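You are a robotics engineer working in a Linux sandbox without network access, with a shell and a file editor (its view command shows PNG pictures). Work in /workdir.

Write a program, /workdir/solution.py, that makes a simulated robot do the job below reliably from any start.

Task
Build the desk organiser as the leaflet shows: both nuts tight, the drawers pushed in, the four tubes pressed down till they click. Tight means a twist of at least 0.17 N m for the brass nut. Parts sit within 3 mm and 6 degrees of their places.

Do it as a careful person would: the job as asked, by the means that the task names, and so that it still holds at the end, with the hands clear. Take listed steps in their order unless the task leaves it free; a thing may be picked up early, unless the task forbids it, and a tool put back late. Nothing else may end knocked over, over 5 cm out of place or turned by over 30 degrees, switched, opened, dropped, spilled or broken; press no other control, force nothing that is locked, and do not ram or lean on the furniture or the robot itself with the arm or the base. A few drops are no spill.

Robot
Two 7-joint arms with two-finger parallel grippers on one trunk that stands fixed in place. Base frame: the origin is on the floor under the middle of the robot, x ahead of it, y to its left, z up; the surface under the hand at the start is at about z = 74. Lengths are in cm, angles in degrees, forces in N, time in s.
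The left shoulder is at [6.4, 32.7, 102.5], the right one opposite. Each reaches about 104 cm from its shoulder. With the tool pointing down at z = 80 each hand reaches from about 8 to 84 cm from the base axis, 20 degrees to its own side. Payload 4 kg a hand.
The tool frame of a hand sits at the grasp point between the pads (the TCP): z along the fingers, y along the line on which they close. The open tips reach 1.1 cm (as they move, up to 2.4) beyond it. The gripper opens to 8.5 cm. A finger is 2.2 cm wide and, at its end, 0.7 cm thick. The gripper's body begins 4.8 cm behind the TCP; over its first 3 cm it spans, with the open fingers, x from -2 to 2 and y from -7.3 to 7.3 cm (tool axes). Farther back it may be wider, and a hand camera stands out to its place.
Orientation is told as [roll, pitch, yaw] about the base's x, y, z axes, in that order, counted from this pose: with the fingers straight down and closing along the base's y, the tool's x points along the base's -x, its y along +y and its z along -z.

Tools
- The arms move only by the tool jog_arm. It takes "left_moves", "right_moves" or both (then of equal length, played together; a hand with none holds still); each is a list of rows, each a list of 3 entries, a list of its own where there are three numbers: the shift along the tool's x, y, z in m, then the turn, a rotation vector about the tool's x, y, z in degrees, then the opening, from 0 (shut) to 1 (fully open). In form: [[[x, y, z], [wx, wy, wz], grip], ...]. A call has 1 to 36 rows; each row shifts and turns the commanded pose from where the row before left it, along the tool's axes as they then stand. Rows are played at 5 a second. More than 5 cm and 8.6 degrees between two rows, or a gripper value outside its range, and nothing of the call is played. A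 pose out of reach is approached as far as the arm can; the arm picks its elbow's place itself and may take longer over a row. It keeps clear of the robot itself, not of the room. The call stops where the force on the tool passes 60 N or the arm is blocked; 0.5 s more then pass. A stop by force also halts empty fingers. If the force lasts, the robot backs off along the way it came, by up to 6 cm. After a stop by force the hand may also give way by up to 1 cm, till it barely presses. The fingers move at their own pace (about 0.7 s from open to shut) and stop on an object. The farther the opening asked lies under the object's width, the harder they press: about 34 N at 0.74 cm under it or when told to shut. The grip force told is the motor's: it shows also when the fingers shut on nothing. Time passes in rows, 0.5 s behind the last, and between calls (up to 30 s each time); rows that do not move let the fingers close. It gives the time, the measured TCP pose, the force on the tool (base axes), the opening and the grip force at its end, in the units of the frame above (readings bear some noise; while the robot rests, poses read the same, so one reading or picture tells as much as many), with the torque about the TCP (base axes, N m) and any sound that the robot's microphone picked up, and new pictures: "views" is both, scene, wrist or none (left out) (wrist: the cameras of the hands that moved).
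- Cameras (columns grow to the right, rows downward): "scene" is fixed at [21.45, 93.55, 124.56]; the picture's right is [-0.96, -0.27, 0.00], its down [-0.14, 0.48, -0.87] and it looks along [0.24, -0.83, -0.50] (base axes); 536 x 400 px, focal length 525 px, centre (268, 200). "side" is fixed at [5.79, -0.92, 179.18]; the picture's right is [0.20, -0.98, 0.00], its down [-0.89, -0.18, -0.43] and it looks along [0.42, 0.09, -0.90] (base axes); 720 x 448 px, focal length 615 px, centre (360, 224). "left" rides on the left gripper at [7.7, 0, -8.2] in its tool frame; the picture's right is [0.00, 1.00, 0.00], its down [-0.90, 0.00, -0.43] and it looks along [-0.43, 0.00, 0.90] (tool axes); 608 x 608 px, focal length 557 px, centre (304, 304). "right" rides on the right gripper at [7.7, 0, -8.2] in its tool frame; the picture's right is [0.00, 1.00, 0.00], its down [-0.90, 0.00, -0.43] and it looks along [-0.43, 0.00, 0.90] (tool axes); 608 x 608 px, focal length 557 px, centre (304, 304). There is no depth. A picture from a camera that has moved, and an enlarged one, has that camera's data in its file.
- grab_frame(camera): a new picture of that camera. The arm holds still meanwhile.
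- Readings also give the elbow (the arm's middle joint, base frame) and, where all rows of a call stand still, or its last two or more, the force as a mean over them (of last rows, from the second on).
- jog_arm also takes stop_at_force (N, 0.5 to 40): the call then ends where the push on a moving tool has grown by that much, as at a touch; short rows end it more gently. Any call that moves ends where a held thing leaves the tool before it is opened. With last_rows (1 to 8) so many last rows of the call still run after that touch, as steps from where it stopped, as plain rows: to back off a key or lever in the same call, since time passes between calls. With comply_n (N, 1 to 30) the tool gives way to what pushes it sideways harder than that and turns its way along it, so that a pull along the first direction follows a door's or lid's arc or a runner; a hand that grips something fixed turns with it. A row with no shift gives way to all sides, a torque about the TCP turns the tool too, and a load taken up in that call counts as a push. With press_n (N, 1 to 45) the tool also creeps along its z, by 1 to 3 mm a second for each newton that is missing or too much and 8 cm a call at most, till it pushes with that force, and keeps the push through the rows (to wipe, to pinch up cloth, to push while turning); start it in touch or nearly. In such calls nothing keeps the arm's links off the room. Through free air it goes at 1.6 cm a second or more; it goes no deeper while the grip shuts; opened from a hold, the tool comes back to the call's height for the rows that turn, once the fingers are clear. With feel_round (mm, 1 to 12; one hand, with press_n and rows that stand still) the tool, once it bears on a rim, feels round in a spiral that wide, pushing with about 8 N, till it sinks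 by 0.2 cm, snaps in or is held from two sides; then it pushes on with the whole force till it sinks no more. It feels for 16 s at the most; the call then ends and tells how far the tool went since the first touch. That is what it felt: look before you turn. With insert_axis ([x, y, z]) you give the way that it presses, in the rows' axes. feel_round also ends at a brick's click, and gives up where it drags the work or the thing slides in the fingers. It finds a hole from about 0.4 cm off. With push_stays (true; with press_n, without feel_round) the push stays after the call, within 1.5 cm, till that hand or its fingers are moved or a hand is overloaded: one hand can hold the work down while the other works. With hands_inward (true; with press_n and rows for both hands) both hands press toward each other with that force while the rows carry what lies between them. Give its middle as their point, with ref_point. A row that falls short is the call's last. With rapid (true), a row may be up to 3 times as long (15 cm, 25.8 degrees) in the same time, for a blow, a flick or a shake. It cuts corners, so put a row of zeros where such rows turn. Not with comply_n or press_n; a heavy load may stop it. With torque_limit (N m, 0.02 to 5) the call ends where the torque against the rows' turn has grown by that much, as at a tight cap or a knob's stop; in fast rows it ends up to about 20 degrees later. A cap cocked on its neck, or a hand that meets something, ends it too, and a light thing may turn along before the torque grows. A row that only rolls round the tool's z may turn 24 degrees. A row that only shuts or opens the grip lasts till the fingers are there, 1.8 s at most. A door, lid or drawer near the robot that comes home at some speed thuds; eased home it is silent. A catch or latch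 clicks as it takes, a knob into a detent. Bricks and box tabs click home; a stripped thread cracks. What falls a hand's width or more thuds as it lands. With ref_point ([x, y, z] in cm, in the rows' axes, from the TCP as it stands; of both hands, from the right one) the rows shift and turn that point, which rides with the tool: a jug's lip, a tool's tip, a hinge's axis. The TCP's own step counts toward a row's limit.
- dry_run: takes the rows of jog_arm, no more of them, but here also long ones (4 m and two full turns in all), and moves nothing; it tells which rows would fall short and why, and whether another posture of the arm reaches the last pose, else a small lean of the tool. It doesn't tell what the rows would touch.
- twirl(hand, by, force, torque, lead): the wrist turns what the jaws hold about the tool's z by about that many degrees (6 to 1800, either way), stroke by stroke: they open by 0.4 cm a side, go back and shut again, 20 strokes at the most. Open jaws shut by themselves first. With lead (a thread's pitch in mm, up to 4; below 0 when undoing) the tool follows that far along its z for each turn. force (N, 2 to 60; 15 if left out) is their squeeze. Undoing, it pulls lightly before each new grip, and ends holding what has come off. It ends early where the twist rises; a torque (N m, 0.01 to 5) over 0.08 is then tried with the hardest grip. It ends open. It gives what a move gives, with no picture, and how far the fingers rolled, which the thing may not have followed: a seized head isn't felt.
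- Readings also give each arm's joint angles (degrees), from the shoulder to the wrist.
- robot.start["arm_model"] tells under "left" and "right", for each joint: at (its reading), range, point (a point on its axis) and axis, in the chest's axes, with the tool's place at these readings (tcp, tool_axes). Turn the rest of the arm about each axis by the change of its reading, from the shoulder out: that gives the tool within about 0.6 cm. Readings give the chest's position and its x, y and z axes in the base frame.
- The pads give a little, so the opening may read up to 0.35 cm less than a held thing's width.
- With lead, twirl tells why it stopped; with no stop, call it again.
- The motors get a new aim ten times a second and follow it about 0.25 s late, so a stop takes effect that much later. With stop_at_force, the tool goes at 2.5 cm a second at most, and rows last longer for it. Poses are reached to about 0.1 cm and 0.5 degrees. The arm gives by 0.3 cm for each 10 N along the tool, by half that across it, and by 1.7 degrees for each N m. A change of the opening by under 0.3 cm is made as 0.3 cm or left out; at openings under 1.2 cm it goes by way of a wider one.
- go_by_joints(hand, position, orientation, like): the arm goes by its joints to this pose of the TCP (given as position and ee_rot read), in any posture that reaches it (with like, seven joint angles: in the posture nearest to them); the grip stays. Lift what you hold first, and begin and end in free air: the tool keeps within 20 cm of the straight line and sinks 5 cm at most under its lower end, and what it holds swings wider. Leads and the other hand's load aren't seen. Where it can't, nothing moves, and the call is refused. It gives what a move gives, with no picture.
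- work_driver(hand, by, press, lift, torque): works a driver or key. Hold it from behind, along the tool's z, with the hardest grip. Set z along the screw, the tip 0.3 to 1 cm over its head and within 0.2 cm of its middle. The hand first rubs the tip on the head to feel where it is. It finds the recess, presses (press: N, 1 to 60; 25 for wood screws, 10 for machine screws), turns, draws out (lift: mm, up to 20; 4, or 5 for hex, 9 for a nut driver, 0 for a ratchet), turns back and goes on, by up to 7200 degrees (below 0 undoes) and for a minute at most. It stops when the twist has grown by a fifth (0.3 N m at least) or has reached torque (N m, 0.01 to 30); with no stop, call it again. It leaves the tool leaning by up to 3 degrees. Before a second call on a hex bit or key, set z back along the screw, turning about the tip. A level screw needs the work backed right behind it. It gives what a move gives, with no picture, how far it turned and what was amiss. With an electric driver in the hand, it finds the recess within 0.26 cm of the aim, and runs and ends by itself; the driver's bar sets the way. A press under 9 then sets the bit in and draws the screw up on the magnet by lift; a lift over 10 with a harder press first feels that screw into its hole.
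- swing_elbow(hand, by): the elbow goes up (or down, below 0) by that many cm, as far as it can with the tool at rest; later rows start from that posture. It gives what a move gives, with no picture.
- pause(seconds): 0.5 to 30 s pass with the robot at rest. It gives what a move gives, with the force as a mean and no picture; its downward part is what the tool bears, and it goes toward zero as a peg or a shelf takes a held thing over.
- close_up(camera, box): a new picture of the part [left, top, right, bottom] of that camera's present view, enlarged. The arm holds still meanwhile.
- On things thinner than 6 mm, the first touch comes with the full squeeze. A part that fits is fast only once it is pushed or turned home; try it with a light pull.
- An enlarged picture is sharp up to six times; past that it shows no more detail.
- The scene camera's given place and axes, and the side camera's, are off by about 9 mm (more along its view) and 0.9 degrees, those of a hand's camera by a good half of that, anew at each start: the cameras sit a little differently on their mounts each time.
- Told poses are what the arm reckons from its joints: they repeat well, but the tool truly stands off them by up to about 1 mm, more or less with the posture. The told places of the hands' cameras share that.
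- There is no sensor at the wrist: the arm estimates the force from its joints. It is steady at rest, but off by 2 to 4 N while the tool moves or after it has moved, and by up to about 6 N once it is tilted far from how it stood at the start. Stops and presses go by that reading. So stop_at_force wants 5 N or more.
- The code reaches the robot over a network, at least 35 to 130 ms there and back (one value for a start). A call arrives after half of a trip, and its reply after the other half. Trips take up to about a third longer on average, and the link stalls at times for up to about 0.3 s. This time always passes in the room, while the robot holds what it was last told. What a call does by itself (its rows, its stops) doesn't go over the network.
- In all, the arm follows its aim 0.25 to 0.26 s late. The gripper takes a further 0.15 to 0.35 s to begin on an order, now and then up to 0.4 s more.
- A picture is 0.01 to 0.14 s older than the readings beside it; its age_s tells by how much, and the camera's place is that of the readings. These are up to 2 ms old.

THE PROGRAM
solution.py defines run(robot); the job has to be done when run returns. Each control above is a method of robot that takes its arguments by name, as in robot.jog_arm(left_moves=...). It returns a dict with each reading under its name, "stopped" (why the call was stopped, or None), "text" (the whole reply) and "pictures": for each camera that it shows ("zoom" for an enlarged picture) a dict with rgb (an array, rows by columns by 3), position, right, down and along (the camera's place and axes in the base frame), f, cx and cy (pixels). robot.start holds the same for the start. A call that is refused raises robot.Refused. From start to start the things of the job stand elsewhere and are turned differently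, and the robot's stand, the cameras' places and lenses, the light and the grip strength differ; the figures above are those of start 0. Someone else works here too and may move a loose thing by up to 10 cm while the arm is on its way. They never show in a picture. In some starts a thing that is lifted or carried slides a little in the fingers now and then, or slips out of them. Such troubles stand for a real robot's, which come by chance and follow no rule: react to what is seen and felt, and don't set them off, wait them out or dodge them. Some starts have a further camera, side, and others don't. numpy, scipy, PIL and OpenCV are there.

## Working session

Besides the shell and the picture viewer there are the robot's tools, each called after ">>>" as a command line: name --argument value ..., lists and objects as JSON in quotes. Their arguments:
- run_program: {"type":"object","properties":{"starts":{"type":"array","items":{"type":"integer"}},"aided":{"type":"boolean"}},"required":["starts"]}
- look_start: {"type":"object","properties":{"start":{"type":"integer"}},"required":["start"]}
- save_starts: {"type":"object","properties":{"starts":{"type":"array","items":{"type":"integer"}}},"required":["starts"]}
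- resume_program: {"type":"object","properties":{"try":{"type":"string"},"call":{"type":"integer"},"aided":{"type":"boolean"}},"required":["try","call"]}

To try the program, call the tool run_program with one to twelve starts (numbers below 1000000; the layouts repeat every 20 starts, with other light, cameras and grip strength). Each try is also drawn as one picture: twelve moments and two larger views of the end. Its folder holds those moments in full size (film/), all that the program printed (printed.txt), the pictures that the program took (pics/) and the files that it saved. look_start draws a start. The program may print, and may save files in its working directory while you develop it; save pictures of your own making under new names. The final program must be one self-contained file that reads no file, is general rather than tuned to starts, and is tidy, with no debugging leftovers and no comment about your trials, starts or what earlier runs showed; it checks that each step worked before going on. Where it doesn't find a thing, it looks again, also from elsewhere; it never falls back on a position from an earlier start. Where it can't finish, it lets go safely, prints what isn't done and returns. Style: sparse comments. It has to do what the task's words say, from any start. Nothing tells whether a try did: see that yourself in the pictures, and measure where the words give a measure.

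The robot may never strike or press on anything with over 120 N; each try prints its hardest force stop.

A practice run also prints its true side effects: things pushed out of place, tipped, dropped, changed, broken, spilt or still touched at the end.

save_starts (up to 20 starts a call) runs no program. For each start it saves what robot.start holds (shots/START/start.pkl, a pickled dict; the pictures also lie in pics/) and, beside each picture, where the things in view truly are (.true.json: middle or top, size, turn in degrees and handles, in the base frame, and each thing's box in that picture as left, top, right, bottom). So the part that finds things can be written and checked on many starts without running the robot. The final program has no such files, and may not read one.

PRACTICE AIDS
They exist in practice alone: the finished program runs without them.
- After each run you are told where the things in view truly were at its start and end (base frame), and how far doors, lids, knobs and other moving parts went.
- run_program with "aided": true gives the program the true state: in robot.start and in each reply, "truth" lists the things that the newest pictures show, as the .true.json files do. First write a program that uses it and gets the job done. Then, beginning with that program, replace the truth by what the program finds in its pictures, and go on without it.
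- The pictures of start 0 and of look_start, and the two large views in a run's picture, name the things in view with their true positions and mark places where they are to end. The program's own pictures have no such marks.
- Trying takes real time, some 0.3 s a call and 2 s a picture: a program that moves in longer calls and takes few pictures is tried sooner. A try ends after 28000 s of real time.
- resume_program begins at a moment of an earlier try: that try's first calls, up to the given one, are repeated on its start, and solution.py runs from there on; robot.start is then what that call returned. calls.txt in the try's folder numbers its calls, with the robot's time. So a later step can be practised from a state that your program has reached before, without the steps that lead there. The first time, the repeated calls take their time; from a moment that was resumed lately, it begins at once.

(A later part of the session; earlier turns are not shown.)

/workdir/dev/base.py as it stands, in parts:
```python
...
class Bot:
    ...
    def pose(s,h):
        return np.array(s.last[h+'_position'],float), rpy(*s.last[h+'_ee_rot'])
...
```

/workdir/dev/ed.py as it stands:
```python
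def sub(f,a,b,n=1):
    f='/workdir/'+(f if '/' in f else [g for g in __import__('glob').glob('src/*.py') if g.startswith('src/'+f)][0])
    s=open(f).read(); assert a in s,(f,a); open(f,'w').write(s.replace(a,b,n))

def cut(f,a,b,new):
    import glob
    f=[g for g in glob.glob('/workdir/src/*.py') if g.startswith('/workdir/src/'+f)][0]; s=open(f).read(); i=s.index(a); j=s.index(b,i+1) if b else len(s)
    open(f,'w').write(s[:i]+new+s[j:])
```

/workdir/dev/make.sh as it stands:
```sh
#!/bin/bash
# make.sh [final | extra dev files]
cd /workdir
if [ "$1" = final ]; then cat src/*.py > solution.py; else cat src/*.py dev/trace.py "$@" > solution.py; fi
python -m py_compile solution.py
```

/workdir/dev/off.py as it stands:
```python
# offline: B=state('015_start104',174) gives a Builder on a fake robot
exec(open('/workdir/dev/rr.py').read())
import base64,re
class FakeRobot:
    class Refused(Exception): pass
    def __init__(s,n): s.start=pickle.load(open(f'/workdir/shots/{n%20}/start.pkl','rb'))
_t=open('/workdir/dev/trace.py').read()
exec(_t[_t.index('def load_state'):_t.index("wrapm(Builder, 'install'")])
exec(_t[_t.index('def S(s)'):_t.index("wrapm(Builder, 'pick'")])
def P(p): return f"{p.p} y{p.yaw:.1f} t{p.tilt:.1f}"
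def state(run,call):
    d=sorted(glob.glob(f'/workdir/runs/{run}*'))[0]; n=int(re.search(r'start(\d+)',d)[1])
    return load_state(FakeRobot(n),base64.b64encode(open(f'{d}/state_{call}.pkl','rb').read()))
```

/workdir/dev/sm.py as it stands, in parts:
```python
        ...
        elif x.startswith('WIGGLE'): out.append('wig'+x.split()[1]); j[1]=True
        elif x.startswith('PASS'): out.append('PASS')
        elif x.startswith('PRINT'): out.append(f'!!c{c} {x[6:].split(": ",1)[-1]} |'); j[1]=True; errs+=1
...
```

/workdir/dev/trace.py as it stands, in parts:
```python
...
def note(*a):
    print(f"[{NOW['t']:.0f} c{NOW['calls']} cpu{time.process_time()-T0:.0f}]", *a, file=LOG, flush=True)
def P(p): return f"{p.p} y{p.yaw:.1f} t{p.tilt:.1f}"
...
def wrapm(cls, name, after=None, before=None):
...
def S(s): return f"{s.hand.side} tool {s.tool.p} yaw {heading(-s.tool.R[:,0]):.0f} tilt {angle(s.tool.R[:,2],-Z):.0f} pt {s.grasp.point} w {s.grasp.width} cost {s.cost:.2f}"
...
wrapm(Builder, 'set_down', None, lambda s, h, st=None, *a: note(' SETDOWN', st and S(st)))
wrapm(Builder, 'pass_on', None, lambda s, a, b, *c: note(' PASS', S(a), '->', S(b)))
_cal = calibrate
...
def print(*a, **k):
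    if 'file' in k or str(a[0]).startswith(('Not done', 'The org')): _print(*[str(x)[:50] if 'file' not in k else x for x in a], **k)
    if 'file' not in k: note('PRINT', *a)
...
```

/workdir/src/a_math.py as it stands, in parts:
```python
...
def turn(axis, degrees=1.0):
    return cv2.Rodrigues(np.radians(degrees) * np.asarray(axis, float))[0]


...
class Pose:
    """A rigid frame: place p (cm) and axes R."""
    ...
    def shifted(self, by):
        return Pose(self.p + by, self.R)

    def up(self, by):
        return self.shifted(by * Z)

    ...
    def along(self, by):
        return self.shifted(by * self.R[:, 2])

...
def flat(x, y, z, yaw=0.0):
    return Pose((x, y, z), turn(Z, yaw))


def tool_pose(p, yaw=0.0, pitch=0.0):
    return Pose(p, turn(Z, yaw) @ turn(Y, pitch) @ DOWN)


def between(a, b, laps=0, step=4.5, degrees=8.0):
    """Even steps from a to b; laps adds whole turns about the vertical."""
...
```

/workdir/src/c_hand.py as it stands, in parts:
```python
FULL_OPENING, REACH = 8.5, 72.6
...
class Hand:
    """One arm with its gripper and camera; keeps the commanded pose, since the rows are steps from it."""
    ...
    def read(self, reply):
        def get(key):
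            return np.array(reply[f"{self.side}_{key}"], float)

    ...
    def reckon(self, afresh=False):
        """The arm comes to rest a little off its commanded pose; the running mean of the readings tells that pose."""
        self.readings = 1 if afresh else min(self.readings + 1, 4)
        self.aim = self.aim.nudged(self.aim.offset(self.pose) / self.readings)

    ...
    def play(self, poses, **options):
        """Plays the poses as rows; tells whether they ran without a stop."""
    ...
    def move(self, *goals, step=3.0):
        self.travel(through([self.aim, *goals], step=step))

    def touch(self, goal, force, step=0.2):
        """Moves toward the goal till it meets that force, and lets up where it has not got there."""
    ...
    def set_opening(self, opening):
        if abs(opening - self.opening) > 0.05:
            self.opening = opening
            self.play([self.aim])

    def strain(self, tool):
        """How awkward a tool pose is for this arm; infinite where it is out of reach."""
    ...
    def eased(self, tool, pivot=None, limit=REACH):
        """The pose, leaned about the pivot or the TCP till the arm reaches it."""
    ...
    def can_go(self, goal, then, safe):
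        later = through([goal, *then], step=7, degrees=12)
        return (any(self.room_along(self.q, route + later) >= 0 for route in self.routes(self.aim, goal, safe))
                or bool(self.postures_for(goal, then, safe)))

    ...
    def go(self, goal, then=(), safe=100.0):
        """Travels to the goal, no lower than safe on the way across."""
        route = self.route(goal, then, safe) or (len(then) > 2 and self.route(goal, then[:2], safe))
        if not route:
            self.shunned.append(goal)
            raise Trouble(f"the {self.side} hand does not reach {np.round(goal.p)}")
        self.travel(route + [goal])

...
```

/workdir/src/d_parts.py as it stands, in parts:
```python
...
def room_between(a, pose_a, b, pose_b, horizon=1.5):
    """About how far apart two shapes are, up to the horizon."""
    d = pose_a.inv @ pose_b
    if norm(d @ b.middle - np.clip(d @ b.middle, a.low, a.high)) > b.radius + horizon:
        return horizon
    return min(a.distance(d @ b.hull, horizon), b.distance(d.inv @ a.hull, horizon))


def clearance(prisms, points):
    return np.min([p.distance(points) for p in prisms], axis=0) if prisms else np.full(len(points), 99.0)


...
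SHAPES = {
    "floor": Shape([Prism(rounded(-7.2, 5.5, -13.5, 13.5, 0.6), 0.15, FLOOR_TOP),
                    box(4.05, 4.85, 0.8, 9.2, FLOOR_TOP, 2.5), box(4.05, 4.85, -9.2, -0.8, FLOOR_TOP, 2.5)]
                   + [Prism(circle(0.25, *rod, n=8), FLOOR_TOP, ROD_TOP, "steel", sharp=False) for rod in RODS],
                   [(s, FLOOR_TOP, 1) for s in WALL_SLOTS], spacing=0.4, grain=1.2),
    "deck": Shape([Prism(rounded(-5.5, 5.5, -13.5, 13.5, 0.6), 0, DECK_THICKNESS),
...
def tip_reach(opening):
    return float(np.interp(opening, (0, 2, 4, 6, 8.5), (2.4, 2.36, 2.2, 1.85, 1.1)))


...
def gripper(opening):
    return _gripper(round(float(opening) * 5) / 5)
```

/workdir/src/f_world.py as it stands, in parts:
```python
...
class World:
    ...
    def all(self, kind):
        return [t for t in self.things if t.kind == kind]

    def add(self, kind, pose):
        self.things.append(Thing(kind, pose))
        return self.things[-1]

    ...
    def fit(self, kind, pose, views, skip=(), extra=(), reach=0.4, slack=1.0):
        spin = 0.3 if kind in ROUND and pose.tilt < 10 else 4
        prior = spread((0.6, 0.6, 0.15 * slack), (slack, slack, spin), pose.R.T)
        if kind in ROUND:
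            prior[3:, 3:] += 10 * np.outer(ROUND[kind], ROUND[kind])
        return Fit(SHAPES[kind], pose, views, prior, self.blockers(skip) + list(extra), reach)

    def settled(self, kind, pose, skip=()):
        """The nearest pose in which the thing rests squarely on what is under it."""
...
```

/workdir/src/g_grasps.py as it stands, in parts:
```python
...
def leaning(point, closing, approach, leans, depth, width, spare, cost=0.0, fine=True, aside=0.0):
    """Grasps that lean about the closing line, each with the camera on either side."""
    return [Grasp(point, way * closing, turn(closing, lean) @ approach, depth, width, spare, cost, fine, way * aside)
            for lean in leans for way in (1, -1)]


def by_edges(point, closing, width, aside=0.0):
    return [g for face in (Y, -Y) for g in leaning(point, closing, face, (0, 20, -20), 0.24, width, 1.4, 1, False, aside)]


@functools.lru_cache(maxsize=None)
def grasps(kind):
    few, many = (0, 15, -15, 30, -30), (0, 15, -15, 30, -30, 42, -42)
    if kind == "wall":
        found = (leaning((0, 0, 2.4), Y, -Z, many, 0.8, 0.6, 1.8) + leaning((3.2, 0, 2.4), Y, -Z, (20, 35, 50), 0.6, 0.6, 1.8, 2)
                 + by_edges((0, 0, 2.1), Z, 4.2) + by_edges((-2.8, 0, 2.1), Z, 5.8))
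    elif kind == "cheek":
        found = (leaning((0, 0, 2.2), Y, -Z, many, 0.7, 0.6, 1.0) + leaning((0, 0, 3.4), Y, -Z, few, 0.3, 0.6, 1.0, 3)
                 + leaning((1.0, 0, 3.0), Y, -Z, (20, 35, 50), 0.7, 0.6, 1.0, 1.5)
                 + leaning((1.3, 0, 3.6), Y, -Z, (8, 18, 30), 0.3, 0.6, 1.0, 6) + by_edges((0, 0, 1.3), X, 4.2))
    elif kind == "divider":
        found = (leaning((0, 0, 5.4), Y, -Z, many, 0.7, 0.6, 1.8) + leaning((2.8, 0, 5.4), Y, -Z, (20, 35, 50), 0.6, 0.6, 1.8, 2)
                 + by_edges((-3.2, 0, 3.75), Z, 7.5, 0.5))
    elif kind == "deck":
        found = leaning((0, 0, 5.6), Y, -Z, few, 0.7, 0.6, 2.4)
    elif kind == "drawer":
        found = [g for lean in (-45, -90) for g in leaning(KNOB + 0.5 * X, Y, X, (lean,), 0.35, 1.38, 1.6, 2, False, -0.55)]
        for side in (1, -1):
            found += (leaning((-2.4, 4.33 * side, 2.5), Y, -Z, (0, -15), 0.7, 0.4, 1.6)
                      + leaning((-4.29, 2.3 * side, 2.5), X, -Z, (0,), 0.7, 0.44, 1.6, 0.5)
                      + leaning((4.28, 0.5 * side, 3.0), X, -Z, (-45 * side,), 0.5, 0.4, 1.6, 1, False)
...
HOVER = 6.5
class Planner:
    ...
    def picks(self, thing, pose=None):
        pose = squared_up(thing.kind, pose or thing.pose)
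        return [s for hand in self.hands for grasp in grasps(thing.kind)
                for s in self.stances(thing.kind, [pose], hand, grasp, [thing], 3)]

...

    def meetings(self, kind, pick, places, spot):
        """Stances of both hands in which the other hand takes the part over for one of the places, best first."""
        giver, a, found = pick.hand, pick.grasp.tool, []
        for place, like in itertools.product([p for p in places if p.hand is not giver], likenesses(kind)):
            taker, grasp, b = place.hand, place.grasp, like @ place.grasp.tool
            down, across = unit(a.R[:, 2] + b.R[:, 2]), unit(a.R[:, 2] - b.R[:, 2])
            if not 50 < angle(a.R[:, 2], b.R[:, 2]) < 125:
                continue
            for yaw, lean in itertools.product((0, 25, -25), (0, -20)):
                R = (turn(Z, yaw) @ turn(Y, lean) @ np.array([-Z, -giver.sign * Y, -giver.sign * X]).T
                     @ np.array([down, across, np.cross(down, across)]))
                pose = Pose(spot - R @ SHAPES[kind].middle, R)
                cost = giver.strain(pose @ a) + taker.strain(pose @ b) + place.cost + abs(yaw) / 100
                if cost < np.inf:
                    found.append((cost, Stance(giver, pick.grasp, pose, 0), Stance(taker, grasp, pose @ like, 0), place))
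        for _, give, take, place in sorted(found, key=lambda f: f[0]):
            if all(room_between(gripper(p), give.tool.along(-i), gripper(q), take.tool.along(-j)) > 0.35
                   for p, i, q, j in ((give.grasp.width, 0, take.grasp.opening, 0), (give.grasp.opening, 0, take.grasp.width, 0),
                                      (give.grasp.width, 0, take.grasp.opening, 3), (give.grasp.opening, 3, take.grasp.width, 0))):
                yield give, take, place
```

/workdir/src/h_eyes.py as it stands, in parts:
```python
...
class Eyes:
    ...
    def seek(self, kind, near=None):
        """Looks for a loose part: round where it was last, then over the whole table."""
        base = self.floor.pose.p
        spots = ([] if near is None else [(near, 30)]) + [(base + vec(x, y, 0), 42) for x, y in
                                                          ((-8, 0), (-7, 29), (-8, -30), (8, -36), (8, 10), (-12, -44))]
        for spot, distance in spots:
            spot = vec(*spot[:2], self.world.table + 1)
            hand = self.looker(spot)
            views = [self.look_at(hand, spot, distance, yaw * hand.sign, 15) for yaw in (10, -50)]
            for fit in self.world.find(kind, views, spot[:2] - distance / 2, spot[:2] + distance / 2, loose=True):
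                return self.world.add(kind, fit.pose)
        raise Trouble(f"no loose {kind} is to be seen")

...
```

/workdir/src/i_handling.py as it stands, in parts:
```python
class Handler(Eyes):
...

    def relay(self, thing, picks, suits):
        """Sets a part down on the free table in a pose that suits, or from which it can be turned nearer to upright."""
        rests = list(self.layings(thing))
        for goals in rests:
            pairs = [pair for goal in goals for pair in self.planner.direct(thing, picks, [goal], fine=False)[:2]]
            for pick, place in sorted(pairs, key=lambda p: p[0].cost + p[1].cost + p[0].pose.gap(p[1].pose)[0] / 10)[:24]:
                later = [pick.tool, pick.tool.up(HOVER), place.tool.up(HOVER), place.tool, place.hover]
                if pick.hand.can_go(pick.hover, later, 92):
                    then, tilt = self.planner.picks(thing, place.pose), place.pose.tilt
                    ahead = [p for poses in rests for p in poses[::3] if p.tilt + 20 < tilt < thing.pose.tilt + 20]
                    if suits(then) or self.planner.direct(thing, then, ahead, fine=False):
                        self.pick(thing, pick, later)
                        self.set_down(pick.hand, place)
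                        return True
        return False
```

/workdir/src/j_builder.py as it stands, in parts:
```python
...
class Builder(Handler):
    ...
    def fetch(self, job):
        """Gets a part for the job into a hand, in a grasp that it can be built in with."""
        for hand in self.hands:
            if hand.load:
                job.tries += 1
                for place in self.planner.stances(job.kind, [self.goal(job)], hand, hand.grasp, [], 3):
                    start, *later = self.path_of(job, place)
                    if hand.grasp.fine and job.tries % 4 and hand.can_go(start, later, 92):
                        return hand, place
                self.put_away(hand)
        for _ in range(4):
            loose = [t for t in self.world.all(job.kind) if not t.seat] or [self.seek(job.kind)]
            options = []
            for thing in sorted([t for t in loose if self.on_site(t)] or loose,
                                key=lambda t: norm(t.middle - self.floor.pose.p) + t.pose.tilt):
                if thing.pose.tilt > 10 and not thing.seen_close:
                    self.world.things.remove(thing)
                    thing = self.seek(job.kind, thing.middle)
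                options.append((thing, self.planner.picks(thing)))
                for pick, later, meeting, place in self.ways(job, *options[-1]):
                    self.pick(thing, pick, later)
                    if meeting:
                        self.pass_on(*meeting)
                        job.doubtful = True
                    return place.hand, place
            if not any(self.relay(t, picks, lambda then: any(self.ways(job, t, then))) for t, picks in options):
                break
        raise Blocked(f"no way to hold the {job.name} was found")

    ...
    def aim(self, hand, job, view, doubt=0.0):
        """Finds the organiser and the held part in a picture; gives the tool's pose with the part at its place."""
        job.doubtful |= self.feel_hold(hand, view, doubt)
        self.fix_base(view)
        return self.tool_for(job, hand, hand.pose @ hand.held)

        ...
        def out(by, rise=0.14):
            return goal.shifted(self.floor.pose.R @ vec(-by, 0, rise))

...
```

```bash
cd /workdir && cat > tmp/e1.py <<'EOF'
exec(open('dev/ed.py').read())
sub('g', '''    return [g for face in (Y, -Y) for g in leaning(point, closing, face, (0, 20, -20), 0.24, width, 1.4, 1, False, aside)]
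''', '''    return [g for face in (Y, -Y) for depth, spare, cost in ((0.24, 1.4, 1), (0.05, 0.8, 5))
            for g in leaning(point, closing, face, (0, 20, -20), depth, width, spare, cost, False, aside)]
''')
sub('g', '''    def meetings(self''', '''    def presses(self, thing, shift):
        """Hands and tool poses in which the shut fingertips, set on the thing's top, can draw it along, best first."""
        shape, options = thing.shape, []
        for share in (0, 0.3, -0.3):
            spot = thing.pose @ (shape.middle + share * (shape.high - shape.low) * np.eye(3)[np.argmax(shape.high - shape.low)])
            column = spot + np.outer(np.arange(6, -3, -0.1), Z)
            top = column[np.argmax(clearance(shape.prisms, thing.pose.inv @ column) < 0.05)]
            for hand, yaw, pitch in itertools.product(self.hands, range(0, 360, 30), (0, 20, -20)):
                tool = tool_pose(top, yaw, pitch).along(-tip_reach(0))
                options.append((hand.strain(tool) + hand.strain(tool.shifted(shift)) + 6 * abs(share), hand, tool))
        for cost, hand, tool in sorted(options, key=lambda o: o[0]):
            path = [tool.along(-HOVER), tool.along(-2)] + [tool.shifted(k * shift).up(0.1) for k in (0, 0.33, 0.67, 1)]
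            if cost < np.inf and all(self.world.room(gripper(0), pose, [thing]) > 0.2 for pose in path):
                yield hand, tool

    def clearings(self, thing):
        """Shifts over the table that nothing is in the way of, shortest first, each with the picks at its end."""
        def room(shift):
            return self.world.room(thing.shape, thing.pose.shifted(shift).up(0.2), [thing])

        ways, least = [turn(Z, a) @ X for a in range(0, 360, 30)], min(room(0), 0.1) - 0.05
        for length in range(1, 11):
            ways = [way for way in ways if room(length * way) > least]
            for way in ways if length in (2, 4, 7, 10) else ():
                end = self.world.settled(thing.kind, thing.pose.shifted(length * way), [thing])
                if self.world.room(thing.shape, end.up(0.2), [thing]) > 0.1:
                    yield length * way, self.picks(thing, end)

    def meetings(self''')
sub('i', '''    def relay(self, thing''', '''    def drag(self, thing, picks, suits):
        """Draws a part that the fingers cannot get round into the open, with the shut fingertips on its top."""
        roomier = (option for option in self.planner.clearings(thing) if len(option[1]) > len(picks) + 3)
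        for shift, _ in sorted(itertools.islice(roomier, 6), key=lambda o: not suits(o[1])):
            for hand, tool in itertools.islice(self.planner.presses(thing, shift), 4):
                later = [tool, tool.shifted(shift), tool.shifted(shift).along(-HOVER)]
                if hand.can_go(tool.along(-HOVER), later, 92):
                    hand.set_opening(0)
                    self.go(hand, tool.along(-HOVER), later)
                    hand.move(tool.along(-1))
                    hand.touch(tool.along(1), 5)
                    hand.play(between(hand.aim, hand.aim.shifted(shift), step=0.4), press_n=7, stop_at_force=18)
                    hand.reckon(afresh=True)
                    hand.move(hand.aim.along(-HOVER))
                    self.world.things.remove(thing)
                    self.seek(thing.kind, thing.middle + shift)
                    return True
        return False

    def relay(self, thing''')
sub('j', '''            if not any(self.relay(t, picks, lambda then: any(self.ways(job, t, then))) for t, picks in options):
''', '''            if not any(remedy(t, picks, lambda then: any(self.ways(job, t, then)))
                       for remedy in (self.relay, self.drag) for t, picks in options):
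''')
sub('j', "        for _ in range(4):\n            loose", "        for _ in range(6):\n            loose")
sub('h', '''                return self.world.add(kind, fit.pose)
''', '''                thing = self.world.add(kind, fit.pose)
                thing.seen_close = distance < 35
                return thing
''')
sub('dev/trace.py', "wrapm(Builder, 'pass_on'", "wrapm(Builder, 'drag', None, lambda s, t, p, *a: note(' DRAG', t.kind, P(t.pose), len(p)))\nwrapm(Builder, 'pass_on'")
sub('dev/sm.py', "        elif x.startswith('PASS')", "        elif x.startswith(('DRAG','HARNESS')): out.append(x[:60]); j[1]=True\n        elif x.startswith('PASS')")
EOF
python tmp/e1.py; cat > tmp/t8.py <<'EOF'
exec(open('dev/off.py').read())
B=state('022_start132',377)
for t in B.world.all('wall'):
    if not t.seat:
        t0=time.time(); ps=B.planner.picks(t); print(P(t.pose),len(ps),time.time()-t0); [print('  ',S(s)) for s in sorted(ps,key=lambda s:s.cost)[:2]]
        for sh,then in itertools.islice(B.planner.clearings(t),8):
            print(sh,len(then),[(h.side,P(p)) for h,p in itertools.islice(B.planner.presses(t,sh),1)],round(time.time()-t0,1))
EOF
python tmp/t8.py
```

```text
[46.19 -1.97 75.12] y130.7 t88.5 32 1.2110002040863037
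   right tool [47.73 -0.62 77.28] yaw -49 tilt 2 pt [0.  0.  2.1] w 4.2 cost 7.47
   right tool [47.73 -0.62 77.28] yaw -49 tilt 2 pt [0.  0.  2.1] w 4.2 cost 7.47
[1.   1.73 0.  ] 64 [('left', '[47.78 -0.6  77.87] y180.0 t180.0')] 2.5
[0. 2. 0.] 64 [('left', '[47.78 -0.6  77.87] y180.0 t180.0')] 3.5
[-1.    1.73  0.  ] 64 [('left', '[47.78 -0.6  77.87] y180.0 t180.0')] 4.5
[-1.73  1.    0.  ] 64 [('right', '[47.78 -0.6  77.87] y180.0 t180.0')] 5.5
[0. 4. 0.] 64 [('left', '[47.78 -0.6  77.87] y180.0 t180.0')] 6.6
[-2.    3.46  0.  ] 64 [('left', '[47.78 -0.6  77.87] y180.0 t180.0')] 7.7
[-3.46  2.    0.  ] 64 [('left', '[47.78 -0.6  77.87] y180.0 t180.0')] 9.0
[-3.5   6.06  0.  ] 48 [('left', '[47.78 -0.6  77.87] y180.0 t180.0')] 9.9
[64.54 23.44 75.21] y-177.9 t98.4 0 0.24311208724975586
```

```bash
cd /workdir && cat > tmp/e1.py <<'EOF'
exec(open('dev/ed.py').read())
cut('g', 'def by_edges', '@functools', '''def by_edges(point, closing, width, aside=0.0):
    """Grasps on a plate that lies flat."""
    return [g for face in (Y, -Y) for depth, spare, cost in ((0.24, 1.4, 1), (0.05, 0.8, 5))
            for g in leaning(point, closing, face, (0, 20, -20), depth, width, spare, cost, False, aside)]


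def by_tab(x, length):
    return [g for face in (1, -1) for depth, cost in ((0.24, 6), (0.08, 9)) for lean, aside in ((0, 0.9), (15, 0.98), (-15, 0.9))
            for g in leaning((x, 0, -0.35), face * X, face * Y, (lean,), depth, length, 1.0, cost, False, -aside)]


''')
sub('g', "by_edges((-2.8, 0, 2.1), Z, 5.8))", "by_edges((-2.8, 0, 2.1), Z, 5.8) + by_tab(2.8, 2.0))")
sub('g', "1.0, 6) + by_edges((0, 0, 1.3), X, 4.2))", "1.0, 6)\n                 + by_edges((0, 0, 1.3), X, 4.2) + by_tab(0, 2.4))")
sub('g', "by_edges((-3.2, 0, 3.75), Z, 7.5, 0.5))", "by_edges((-3.2, 0, 3.75), Z, 7.5, 0.5) + by_tab(0, 5.0))")
EOF
python tmp/e1.py; cat > tmp/t8.py <<'EOF'
exec(open('dev/off.py').read())
for k,x,l in (('wall',2.8,2.0),('cheek',0,2.4),('divider',0,5.0)):
    print(k,len(grasps(k)),[round(room_between(gripper(g.opening), g.tool, SHAPES[k], Pose()),2) for g in by_tab(x,l)[::2]])
B=state('022_start132',377)
job=B.jobs[1]
t=B.world.all('wall')[-1]
for pose in (t.pose,Pose(*pickle.load(open('runs/022_start132/trace.pkl','rb'))['fits'][53]['pose'])):
    t.pose=pose
    t0=time.time(); ps=B.planner.picks(t); print(P(t.pose),len(ps),time.time()-t0); [print('  ',S(s)) for s in sorted(ps,key=lambda s:s.cost)[:2]]
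    for pick,later,meet,place in itertools.islice(B.ways(job,t,ps),1):
        print(S(pick),'\n    ',meet and (S(meet[0]),S(meet[1])),'\n    ->',S(place),round(time.time()-t0,1))
EOF
python tmp/t8.py
```

```text
wall 84 [0.15, 0.19, 0.06, 0.15, 0.22, 0.06, 0.15, 0.19, 0.06, 0.15, 0.22, 0.06]
cheek 76 [0.15, 0.19, 0.06, 0.15, 0.22, 0.06, 0.15, 0.19, 0.06, 0.15, 0.22, 0.06]
divider 42 [0.15, 0.22, 0.08, 0.15, 0.22, 0.07, 0.15, 0.22, 0.08, 0.15, 0.22, 0.07]
[64.54 23.44 75.21] y-177.9 t98.4 0 0.5377504825592041
[64.57 23.58 75.91] y-177.9 t109.4 0 0.3967444896697998
```

```bash
cd /workdir && cat > tmp/e1.py <<'EOF'
exec(open('dev/ed.py').read())
sub('g', "((0, 0.9), (15, 0.98), (-15, 0.9))", "((0, 0.9), (15, 0.95), (-15, 1.0))")
EOF
python tmp/e1.py; cat > dev/drop.py <<'EOF'

# ---- practice harness: lets go of a carried part on purpose, to exercise the recovery ----
RNG = np.random.default_rng(int(time.time() * 1000) % 2**31)
DROP = {'p': globals().get('DROP_P', {}), 'armed': False, 'seen': set()}
def _arm(s, job):
    if job.name not in DROP['seen']:
        DROP['seen'].add(job.name); DROP['armed'] = RNG.random() < DROP['p'].get(job.kind, DROP['p'].get('*', 0.4))
wrapm(Builder, 'install', None, _arm)
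_travel = Hand.travel
def travel(self, poses):
    if self.load and DROP['armed'] and len(poses) > 5:
        DROP['armed'] = False
        poses = [self.eased(p) for p in poses]
        k = int(RNG.integers(2, min(len(poses), 33) + 1)); part = (poses + poses[-1:] * 3)[:k + 3]
        rows = self.rows(part); wide = min((self.grasp.width + 0.7) / FULL_OPENING, 1)
        for r in rows[k - 1:]: r[2] = wide
        load, self.load = self.load, None
        self.read(self.robot.jog_arm(**{self.side + '_moves': rows})); self.aim = part[-1]
        note(' HARNESS drop', load.kind, k, 'of', len(poses), self.pose.p)
        self.load = load; self.opening = 1; self.set_opening(0)
        return
    return _travel(self, poses)
Hand.travel = travel
EOF
echo "DROP_P={'*':0.45,'deck':0.0}" > tmp/p.py; dev/make.sh tmp/p.py dev/drop.py
```

```text
(no output)
```

>>> run_program --starts '[1000,1001,1003,1017]' --aided true

```text
start 1000: the program ran to its end; ended at 2071 s after 942 calls; force stops 0; side effects: none; picture: runs/023_start1000/film.png
truly, at the start (base frame, cm): organiser floor middle [55.6, 11.0, 77.6], turned -90.0 degrees; handled deck middle [40.0, 11.0, 77.9], turned -90.0 degrees; side wall middle [58.4, 46.8, 77.4], turned -95.0 degrees; side wall middle [57.9, 42.3, 77.4], turned -95.0 degrees; side wall middle [57.5, 37.8, 77.4], turned -95.0 degrees; little drawer middle [43.4, -11.0, 77.2], turned -88.0 degrees; little drawer middle [37.8, -25.2, 77.2], turned -9.0 degrees; forked cheek middle [46.9, 47.8, 77.1], turned -95.0 degrees; forked cheek middle [46.5, 43.4, 77.1], turned -95.0 degrees; tape reel middle [44.7, 34.5, 76.9], turned -95.0 degrees; note divider middle [56.9, 31.3, 78.6], turned -95.0 degrees; brass nut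 middle [40.9, 50.7, 76.0], turned -67.0 degrees; brass nut middle [39.2, 38.5, 76.0], turned -10.0 degrees; pencil tube middle [58.5, -19.3, 79.4], turned 92.0 degrees; pencil tube middle [58.0, -8.1, 79.4], turned 92.0 degrees; pencil tube middle [53.6, -33.9, 75.5], turned 149.0 degrees
truly, at the end (base frame, cm): organiser floor middle [56.2, 10.8, 77.6], turned -91.0 degrees; handled deck middle [57.1, 10.7, 83.4], turned -91.0 degrees; side wall middle [57.2, 20.7, 77.4], turned -91.0 degrees; side wall middle [57.1, 10.7, 77.4], turned -91.0 degrees; side wall middle [56.9, 0.7, 77.4], turned -91.0 degrees; little drawer middle [56.0, 15.9, 77.2], turned -91.0 degrees; little drawer middle [55.8, 5.8, 77.2], turned -91.0 degrees; forked cheek middle [57.0, 5.1, 82.2], turned 89.0 degrees; forked cheek middle [57.0, 7.9, 82.2], turned -91.0 degrees; tape reel middle [57.0, 6.4, 83.5], turned -91.0 degrees; note divider middle [57.0, 2.5, 84.3], turned -91.0 degrees; brass nut middle [59.2, 22.6, 81.1], turned -104.0 degrees; brass nut middle [58.9, -1.2, 81.1], turned -70.0 degrees; pencil tube middle [59.9, 18.4, 84.5], turned 77.0 degrees; pencil tube middle [59.8, 13.7, 84.5], turned 121.0 degrees; pencil tube middle [54.5, 18.5, 83.0], turned 30.0 degrees
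The organiser is built.

start 1001: the program ran to its end; ended at 672 s after 370 calls; force stops 0; side effects: none; picture: runs/023_start1001/film.png
truly, at the start (base frame, cm): organiser floor middle [59.6, -0.5, 77.6], turned -92.0 degrees; handled deck middle [45.0, 1.0, 77.9], turned -90.0 degrees; side wall middle [61.2, 37.8, 77.4], turned -89.0 degrees; side wall middle [61.3, 33.3, 77.4], turned -89.0 degrees; side wall middle [61.4, 28.8, 77.4], turned -89.0 degrees; little drawer middle [46.0, -23.0, 77.2], turned -112.0 degrees; little drawer middle [54.2, -37.5, 77.2], turned -71.0 degrees; forked cheek middle [49.7, 37.6, 77.1], turned -89.0 degrees; forked cheek middle [49.8, 33.1, 77.1], turned -89.0 degrees; tape reel middle [49.0, 24.1, 76.9], turned -89.0 degrees; note divider middle [61.6, 22.3, 78.6], turned -89.0 degrees; brass nut middle [43.6, 40.1, 76.0], turned 16.0 degrees; brass nut middle [45.7, 29.5, 76.0], turned 168.0 degrees; pencil tube middle [65.2, -31.2, 79.4], turned 92.0 degrees; pencil tube middle [64.8, -20.0, 79.4], turned 92.0 degrees; pencil tube middle [65.0, -25.6, 77.9], turned 92.0 degrees
truly, at the end (base frame, cm): organiser floor middle [59.7, -0.6, 77.6], turned -91.0 degrees; handled deck middle [45.0, 1.0, 77.9], turned -90.0 degrees; side wall middle [61.2, 37.8, 77.4], turned -89.0 degrees; side wall middle [60.3, -10.6, 77.4], turned -91.0 degrees; side wall middle [59.0, -4.3, 75.6], turned -152.0 degrees; little drawer middle [46.0, -23.0, 77.2], turned -112.0 degrees; little drawer middle [54.2, -37.5, 77.2], turned -71.0 degrees; forked cheek middle [49.7, 37.6, 77.1], turned -89.0 degrees; forked cheek middle [49.8, 33.1, 77.1], turned -89.0 degrees; tape reel middle [49.0,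 24.1, 76.9], turned -89.0 degrees; note divider middle [61.6, 22.3, 78.6], turned -89.0 degrees; brass nut middle [43.6, 40.1, 76.0], turned 16.0 degrees; brass nut middle [45.7, 29.5, 76.0], turned 168.0 degrees; pencil tube middle [65.2, -31.2, 79.4], turned 92.0 degrees; pencil tube middle [64.8, -20.0, 79.4], turned 92.0 degrees; pencil tube middle [65.0, -25.6, 77.9], turned 92.0 degrees
Not done: middle wall, left wall, deck, left nut,

start 1003: the program ran to its end; ended at 1594 s after 624 calls; force stops 0; side effects: none; picture: runs/023_start1003/film.png
truly, at the start (base frame, cm): organiser floor middle [60.6, 1.0, 77.6], turned -90.0 degrees; handled deck middle [45.0, 1.0, 77.9], turned -90.0 degrees; side wall middle [61.9, 36.8, 77.4], turned -97.0 degrees; side wall middle [61.3, 32.4, 77.4], turned -97.0 degrees; side wall middle [60.8, 27.9, 77.4], turned -97.0 degrees; little drawer middle [42.2, -23.7, 77.2], turned -116.0 degrees; little drawer middle [54.3, -37.3, 77.2], turned -37.0 degrees; forked cheek middle [50.5, 38.2, 77.1], turned -97.0 degrees; forked cheek middle [49.9, 33.8, 77.1], turned -97.0 degrees; tape reel middle [47.8, 24.9, 76.9], turned -97.0 degrees; note divider middle [60.0, 21.4, 78.6], turned -97.0 degrees; brass nut middle [44.7, 34.6, 76.0], turned -154.0 degrees; brass nut middle [43.0, 29.9, 76.0], turned -109.0 degrees; pencil tube middle [75.9, -29.6, 75.5], turned 96.0 degrees; pencil tube middle [62.3, -19.4, 79.4], turned 97.0 degrees; pencil tube middle [63.0, -24.9, 77.9], turned 97.0 degrees
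truly, at the end (base frame, cm): organiser floor middle [60.8, 0.9, 77.6], turned -90.0 degrees; handled deck middle [61.7, 0.9, 83.4], turned -90.0 degrees; side wall middle [61.8, 10.9, 77.4], turned -90.0 degrees; side wall middle [61.7, 0.9, 77.4], turned -90.0 degrees; side wall middle [61.6, -9.1, 77.4], turned -90.0 degrees; little drawer middle [60.5, 5.9, 77.2], turned -90.0 degrees; little drawer middle [60.5, -4.2, 77.2], turned -90.0 degrees; forked cheek middle [50.4, 38.2, 77.1], turned -97.0 degrees; forked cheek middle [49.9, 33.8, 77.1], turned -97.0 degrees; tape reel middle [47.8, 24.9, 76.9], turned -97.0 degrees; note divider middle [60.0, 21.4, 78.6], turned -97.0 degrees; brass nut middle [63.6, -11.0, 81.1], turned -106.0 degrees; brass nut middle [63.7, 12.8, 81.1], turned 175.0 degrees; pencil tube middle [64.5, 8.6, 84.5], turned 80.0 degrees; pencil tube middle [72.2, 6.5, 75.5], turned 67.0 degrees; pencil tube middle [59.1, 8.6, 83.0], turned 117.0 degrees
Not done: blue tube, inner cheek, outer cheek, div

start 1017: the program ran to its end; ended at 839 s after 297 calls; force stops 0; side effects: none; picture: runs/023_start1017/film.png
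truly, at the start (base frame, cm): organiser floor middle [50.7, -4.0, 77.6], turned -90.0 degrees; handled deck middle [35.0, -4.0, 77.9], turned -90.0 degrees; side wall middle [53.6, 32.0, 77.4], turned -95.0 degrees; side wall middle [53.2, 27.5, 77.4], turned -95.0 degrees; side wall middle [52.9, 23.1, 77.4], turned -95.0 degrees; little drawer middle [39.3, -26.4, 77.2], turned -90.0 degrees; little drawer middle [35.1, -39.2, 77.2], turned 131.0 degrees; forked cheek middle [42.1, 32.9, 77.1], turned -95.0 degrees; forked cheek middle [41.8, 28.5, 77.1], turned -95.0 degrees; tape reel middle [40.0, 19.6, 76.9], turned -95.0 degrees; note divider middle [52.3, 16.6, 78.6], turned -95.0 degrees; brass nut middle [43.5, 39.2, 74.7], turned 177.0 degrees; brass nut middle [34.3, 30.7, 76.0], turned 58.0 degrees; pencil tube middle [54.0, -35.3, 79.4], turned 90.0 degrees; pencil tube middle [54.0, -24.1, 79.4], turned 90.0 degrees; pencil tube middle [56.0, -47.7, 75.5], turned -155.0 degrees
truly, at the end (base frame, cm): organiser floor middle [50.7, -3.9, 77.6], turned -90.0 degrees; handled deck middle [51.6, -3.9, 83.4], turned -90.0 degrees; side wall middle [51.6, 6.1, 77.4], turned -90.0 degrees; side wall middle [51.6, -3.9, 77.4], turned -90.0 degrees; side wall middle [51.5, -13.9, 77.4], turned -90.0 degrees; little drawer middle [39.3, -26.4, 77.2], turned -90.0 degrees; little drawer middle [35.1, -39.2, 77.2], turned 131.0 degrees; forked cheek middle [42.1, 32.9, 77.1], turned -95.0 degrees; forked cheek middle [41.8, 28.4, 77.1], turned -95.0 degrees; tape reel middle [40.0, 19.5, 76.9], turned -95.0 degrees; note divider middle [52.3, 16.6, 78.6], turned -95.0 degrees; brass nut middle [45.5, 41.3, 74.7], turned 178.0 degrees; brass nut middle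 [53.5, 8.0, 81.2], turned 84.0 degrees; pencil tube middle [54.0, -35.3, 79.4], turned 90.0 degrees; pencil tube middle [54.0, -24.1, 79.4], turned 90.0 degrees; pencil tube middle [56.0, -47.7, 75.5], turned -155.0 degrees
Not done: right nut, left drawer, right drawer, gr
```

```bash
cd /workdir; python dev/sm.py 023 -n 14 | grep -v "survey: [J ]*\['" | cut -c1-900
```

```text
# 023_start1000 The organiser is built. END 2071s cpu265
   [c84] middle wall: pick(l y-5 t0 c0.00) place(l y-0 t0 c0.00) THUD !!c95 the wall slipped out of the fingers | pick(l y36 t7 c1.40) PASS J place(r y-0 t20 c2.58)
   [c195] left nut: pick(l y0 t0 c1.98) REF place(l y-0 t0 c1.69) THUD HARNESS drop nut 9 of 12 [40.01 25.97 108.06] !!c209 the nut slipped out of the fingers | pick(l y0 t0 c1.82) J place(l y-0 t0 c1.69) wig0.15 tw360 tw720 tw696
   [c257] right nut: pick(l y64 t21 c3.31) !!c260 the nut lies otherwise than it seemed | pick(l y-95 t17 c2.85) J <65 refit nut s0.68 c0.87 n103> <66 refit nut s0.68 c0.87 n103> !!c270 the nut lies otherwise than it seemed | pick(l y-115 t23 c4.19) J <74 find nut s0.69 c0.91 n102> setdown(l y75 t50 c5.50) THUD HARNESS drop nut 11 of 27 [39.71 24.64 86.61] !!c287 the nut slipped out of the fingers | pick(l y-86 t60 c7.37) J J !!c315 the nut is not where it was | pick(l y-90 t61 c7.57) J setdown(l y90 t30 c3.41) pick(l y-90 t40 c3.69) J setdown(l y-45 t50 c5.37) pick(r y0 t0 c1.94) place(r y-0 t0 c1.69) tw360 tw720 tw696 tw331T REF J J tw403T tw2T tw13T
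   [c429] left drawer: pick(l y2 t0 c0.07) place(l y-1 t0 c0.00) HARNESS drop drawer 4 of 15 [42.37 8.87 93.48] !!c442 the drawer slipped out of the fingers | pick(l y-25 t0 c0.04) place(l y-1 t0 c0.00) J
   [c489] right drawer: pick(r y81 t0 c0.38) J place(r y-1 t0 c0.02) THUD HARNESS drop drawer 14 of 18 [42.53 -10.86 90.59] !!c506 the drawer slipped out of the fingers | pick(r y52 t0 c0.17) place(r y-1 t0 c0.02)
   [c656] pink tube: pick(l y-45 t15 c0.58) place(l y-46 t15 c0.43) THUD HARNESS drop pink 4 of 18 [58.67 -6.45 100.73] !!c668 the pink slipped out of the fingers | J pick(l y-45 t15 c0.59) J place(l y-46 t15 c0.43) SNAP
   [c728] outer cheek: pick(l y-6 t0 c0.00) J place(l y-1 t0 c1.33) THUD HARNESS drop cheek 4 of 19 [49.95 35.04 96.06] !!c742 the cheek slipped out of the fingers | pick(l y-82 t1 c7.63) PASS <181 SLID cheek s0.72 c0.94 n234> J <182 fit cheek s0.39 c0.85 n293> place(r y-1 t0 c1.39) <186 SLID cheek s0.78 c0.88 n111>
   [c796] divider: pick(l y-6 t0 c0.00) place(l y-1 t0 c1.00) THUD HARNESS drop divider 10 of 16 [57.08 2.67 94.82] !!c811 the divider slipped out of the fingers | J <191 find divid s0.52 c0.92 n292> pick(l y-3 t15 c2.42) <196 find divid s0.68 c0.76 n144> place(l y-1 t15 c1.27) J !!c843 the divider is not made out in the fingers | place(l y-1 t15 c1.27) <200 held divid s0.67 c0.93 n162> !!c855 the divider is not made out in the fingers | place(l y-1 t15 c1.27) !!c867 the divider is not made out in the fingers |
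# 023_start1001 Not done: middle wall, left wall, deck, left END 672s cpu58
   [c61] right wall: pick(l y1 t15 c1.12) place(l y-2 t15 c0.60) HARNESS drop wall 12 of 15 [59.81 -8.49 82.9] !!c77 the wall slipped out of the fingers | ['stopped in row 3 (left hand): the held thing left the tool; the commanded pose is now the measured !!c80 the left hand was stopped on its way | pick(l y1 t15 c1.14) place(l y-2 t15 c0.60)
   [c107] middle wall: pick(l y1 t0 c0.00) place(l y-2 t0 c0.01) wig0.15 wig0.25 wig0.35 !!c134 the wall does not go into its place | place(l y-2 t0 c0.01) wig0.15 wig0.25 wig0.35 !!c155 the wall does not go into its place | place(l y-2 t0 c0.01) wig0.15 wig0.25 wig0.35 !!c182 the wall does not go into its place | place(l y-2 t0 c0.01) wig0.15 wig0.25 wig0.35 !!c206 the wall does not go into its place | setdown(l y1 t0 c0.00) pick(l y1 t0 c0.00) place(l y-2 t0 c0.01) wig0.15 wig0.25 wig0.35 !!c246 the wall does not go into its place | place(l y-2 t0 c0.01) wig0.15 wig0.25 wig0.35 !!c270 the wall does not go into its place | place(l y-2 t0 c0.01) wig0.15 wig0.25 wig0.35 !!c294 the wall does not go into its place | place(l y-2 t0 c0.01) wig0.15 wig0.25 wig0.35 !!c319 the wall does not go into its place | setdown(l y1 t0 c0.00) pick(l y1 t0 c0.00) place(l y-1 t0 c0.01) wig0.15 wig0.25 wig0.
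# 023_start1003 Not done: blue tube, inner cheek, outer chee END 1594s cpu175
   [c86] middle wall: pick(l y-7 t0 c0.00) place(l y-0 t0 c0.00) HARNESS drop wall 13 of 13 [61.54 3. 82.41] <25 SLID wall s0.78 c0.85 n107> <28 SLID wall s0.68 c0.96 n273> wig0.15
   [c112] left wall: pick(l y-7 t15 c0.27) place(l y-0 t15 c0.50) <33 SLID wall s0.94 c0.91 n160>
   [c135] deck: pick(l y-0 t0 c0.00) <40 refit deck s0.58 c0.77 n941> <41 refit deck s0.11 c0.52 n418> !!c147 the fingers missed the deck | pick(l y-0 t0 c0.00) <43 refit deck s0.16 c0.47 n527> <44 refit deck s0.16 c0.47 n527> !!c153 the deck lies otherwise than it seemed | pick(r y-1 t0 c0.00) J place(r y-0 t0 c0.01)
   [c186] left nut: pick(l y0 t0 c1.80) J place(l y-0 t0 c1.69) wig0.15 tw360 tw720 tw696
   [c346] right drawer: pick(r y53 t0 c0.18) J place(r y-0 t0 c0.00) <99 SLID drawe s0.91 c0.96 n451>
   [c382] green tube: pick(r y-15 t0 c0.02) place(r y-45 t0 c0.17) HARNESS drop green 9 of 16 [59.02 3.74 95.66] !!c395 the green slipped out of the fingers | DRAG green [60.77 -9.65 86.08] y-0.0 t178.9 0 !!c406 no way to hold the green tube was found |
   [c430] blue tube: pick(r y15 t15 c0.29) place(r y45 t15 c0.43) HARNESS drop blue 12 of 13 [64.14 3.52 91.76] !!c442 the blue slipped out of the fingers | DRAG blue [70.5 2.74 75.55] y178.9 t90.9 0 !!c453 no way to hold the blue tube was found |
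   [c453] pink tube: pick(r y6 t0 c0.01) PASS THUD HARNESS drop pink 3 of 15 [64.14 -21.44 91.92] !!c475 the pink slipped out of the fingers | pick(r y4 t8 c0.28) PASS J place(l y-0 t28 c0.92) J SNAP
   [c535] green tube: DRAG green [60.77 -9.65 86.08] y-0.0 t178.9 0 !!c535 no way to hold the green tube was found |
   [c535] blue tube: DRAG blue [70.5 2.74 75.55] y178.9 t90.9 0 !!c535 no way to hold the blue tube was found | J
   [c573] green tube: J pick(r y15 t0 c0.02) place(r y90 t0 c0.49) wig0.15 SNAP
   [c613] blue tube: DRAG blue [70.52 2.72 75.49] y-36.3 t90.9 0 !!c622 no way to hold the blue tube was found |
   [c622] blue tube: DRAG blue [70.52 2.72 75.49] y-36.3 t90.9 0 !!c622 no way to hold the blue tube was found | !!c622 a part cannot be got at |
# 023_start1017 Not done: right nut, left drawer, right draw END 839s cpu251
   [c101] left wall: pick(l y-5 t15 c0.27) place(l y0 t15 c0.50) HARNESS drop wall 12 of 13 [51.06 3.98 82.36] <31 SLID wall s0.72 c0.83 n160> <34 SLID wall s0.92 c0.95 n288> wig0.15
   [c149] left nut: pick(r y0 t0 c2.88) J place(r y-0 t0 c1.77) HARNESS drop nut 2 of 11 [42.59 20.99 87.59] !!c164 the nut slipped out of the fingers | J pick(r y-15 t2 c1.89) J place(r y-15 t0 c1.79) tw360 REF tw720 J tw696
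   [c226] right nut: J DRAG nut [43.42 39.2 75.41] y0.0 t173.8 9 !!c237 no way to hold the right nut was found |
   [c237] right nut: DRAG nut [43.42 39.2 75.41] y0.0 t173.8 9 !!c237 no way to hold the right nut was found |
   [c254] right nut: pick(l y-30 t0 c2.24) J <68 refit nut s0.67 c0.85 n150> <69 refit nut s0.67 c0.85 n150> !!c262 the nut lies otherwise than it seemed | DRAG nut [43.39 39.27 75.67] y-30.0 t180.0 6 DRAG nut [44.69 41.3 75.22] y0.1 t176.5 0 DRAG nut [45.43 41.31 75.49] y180.0 t175.1 9 !!c293 no way to hold the right nut was found |
   [c293] right nut: DRAG nut [45.43 41.31 75.49] y180.0 t175.1 9 !!c293 no way to hold the right nut was found | !!c293 a part cannot be got at | J
```

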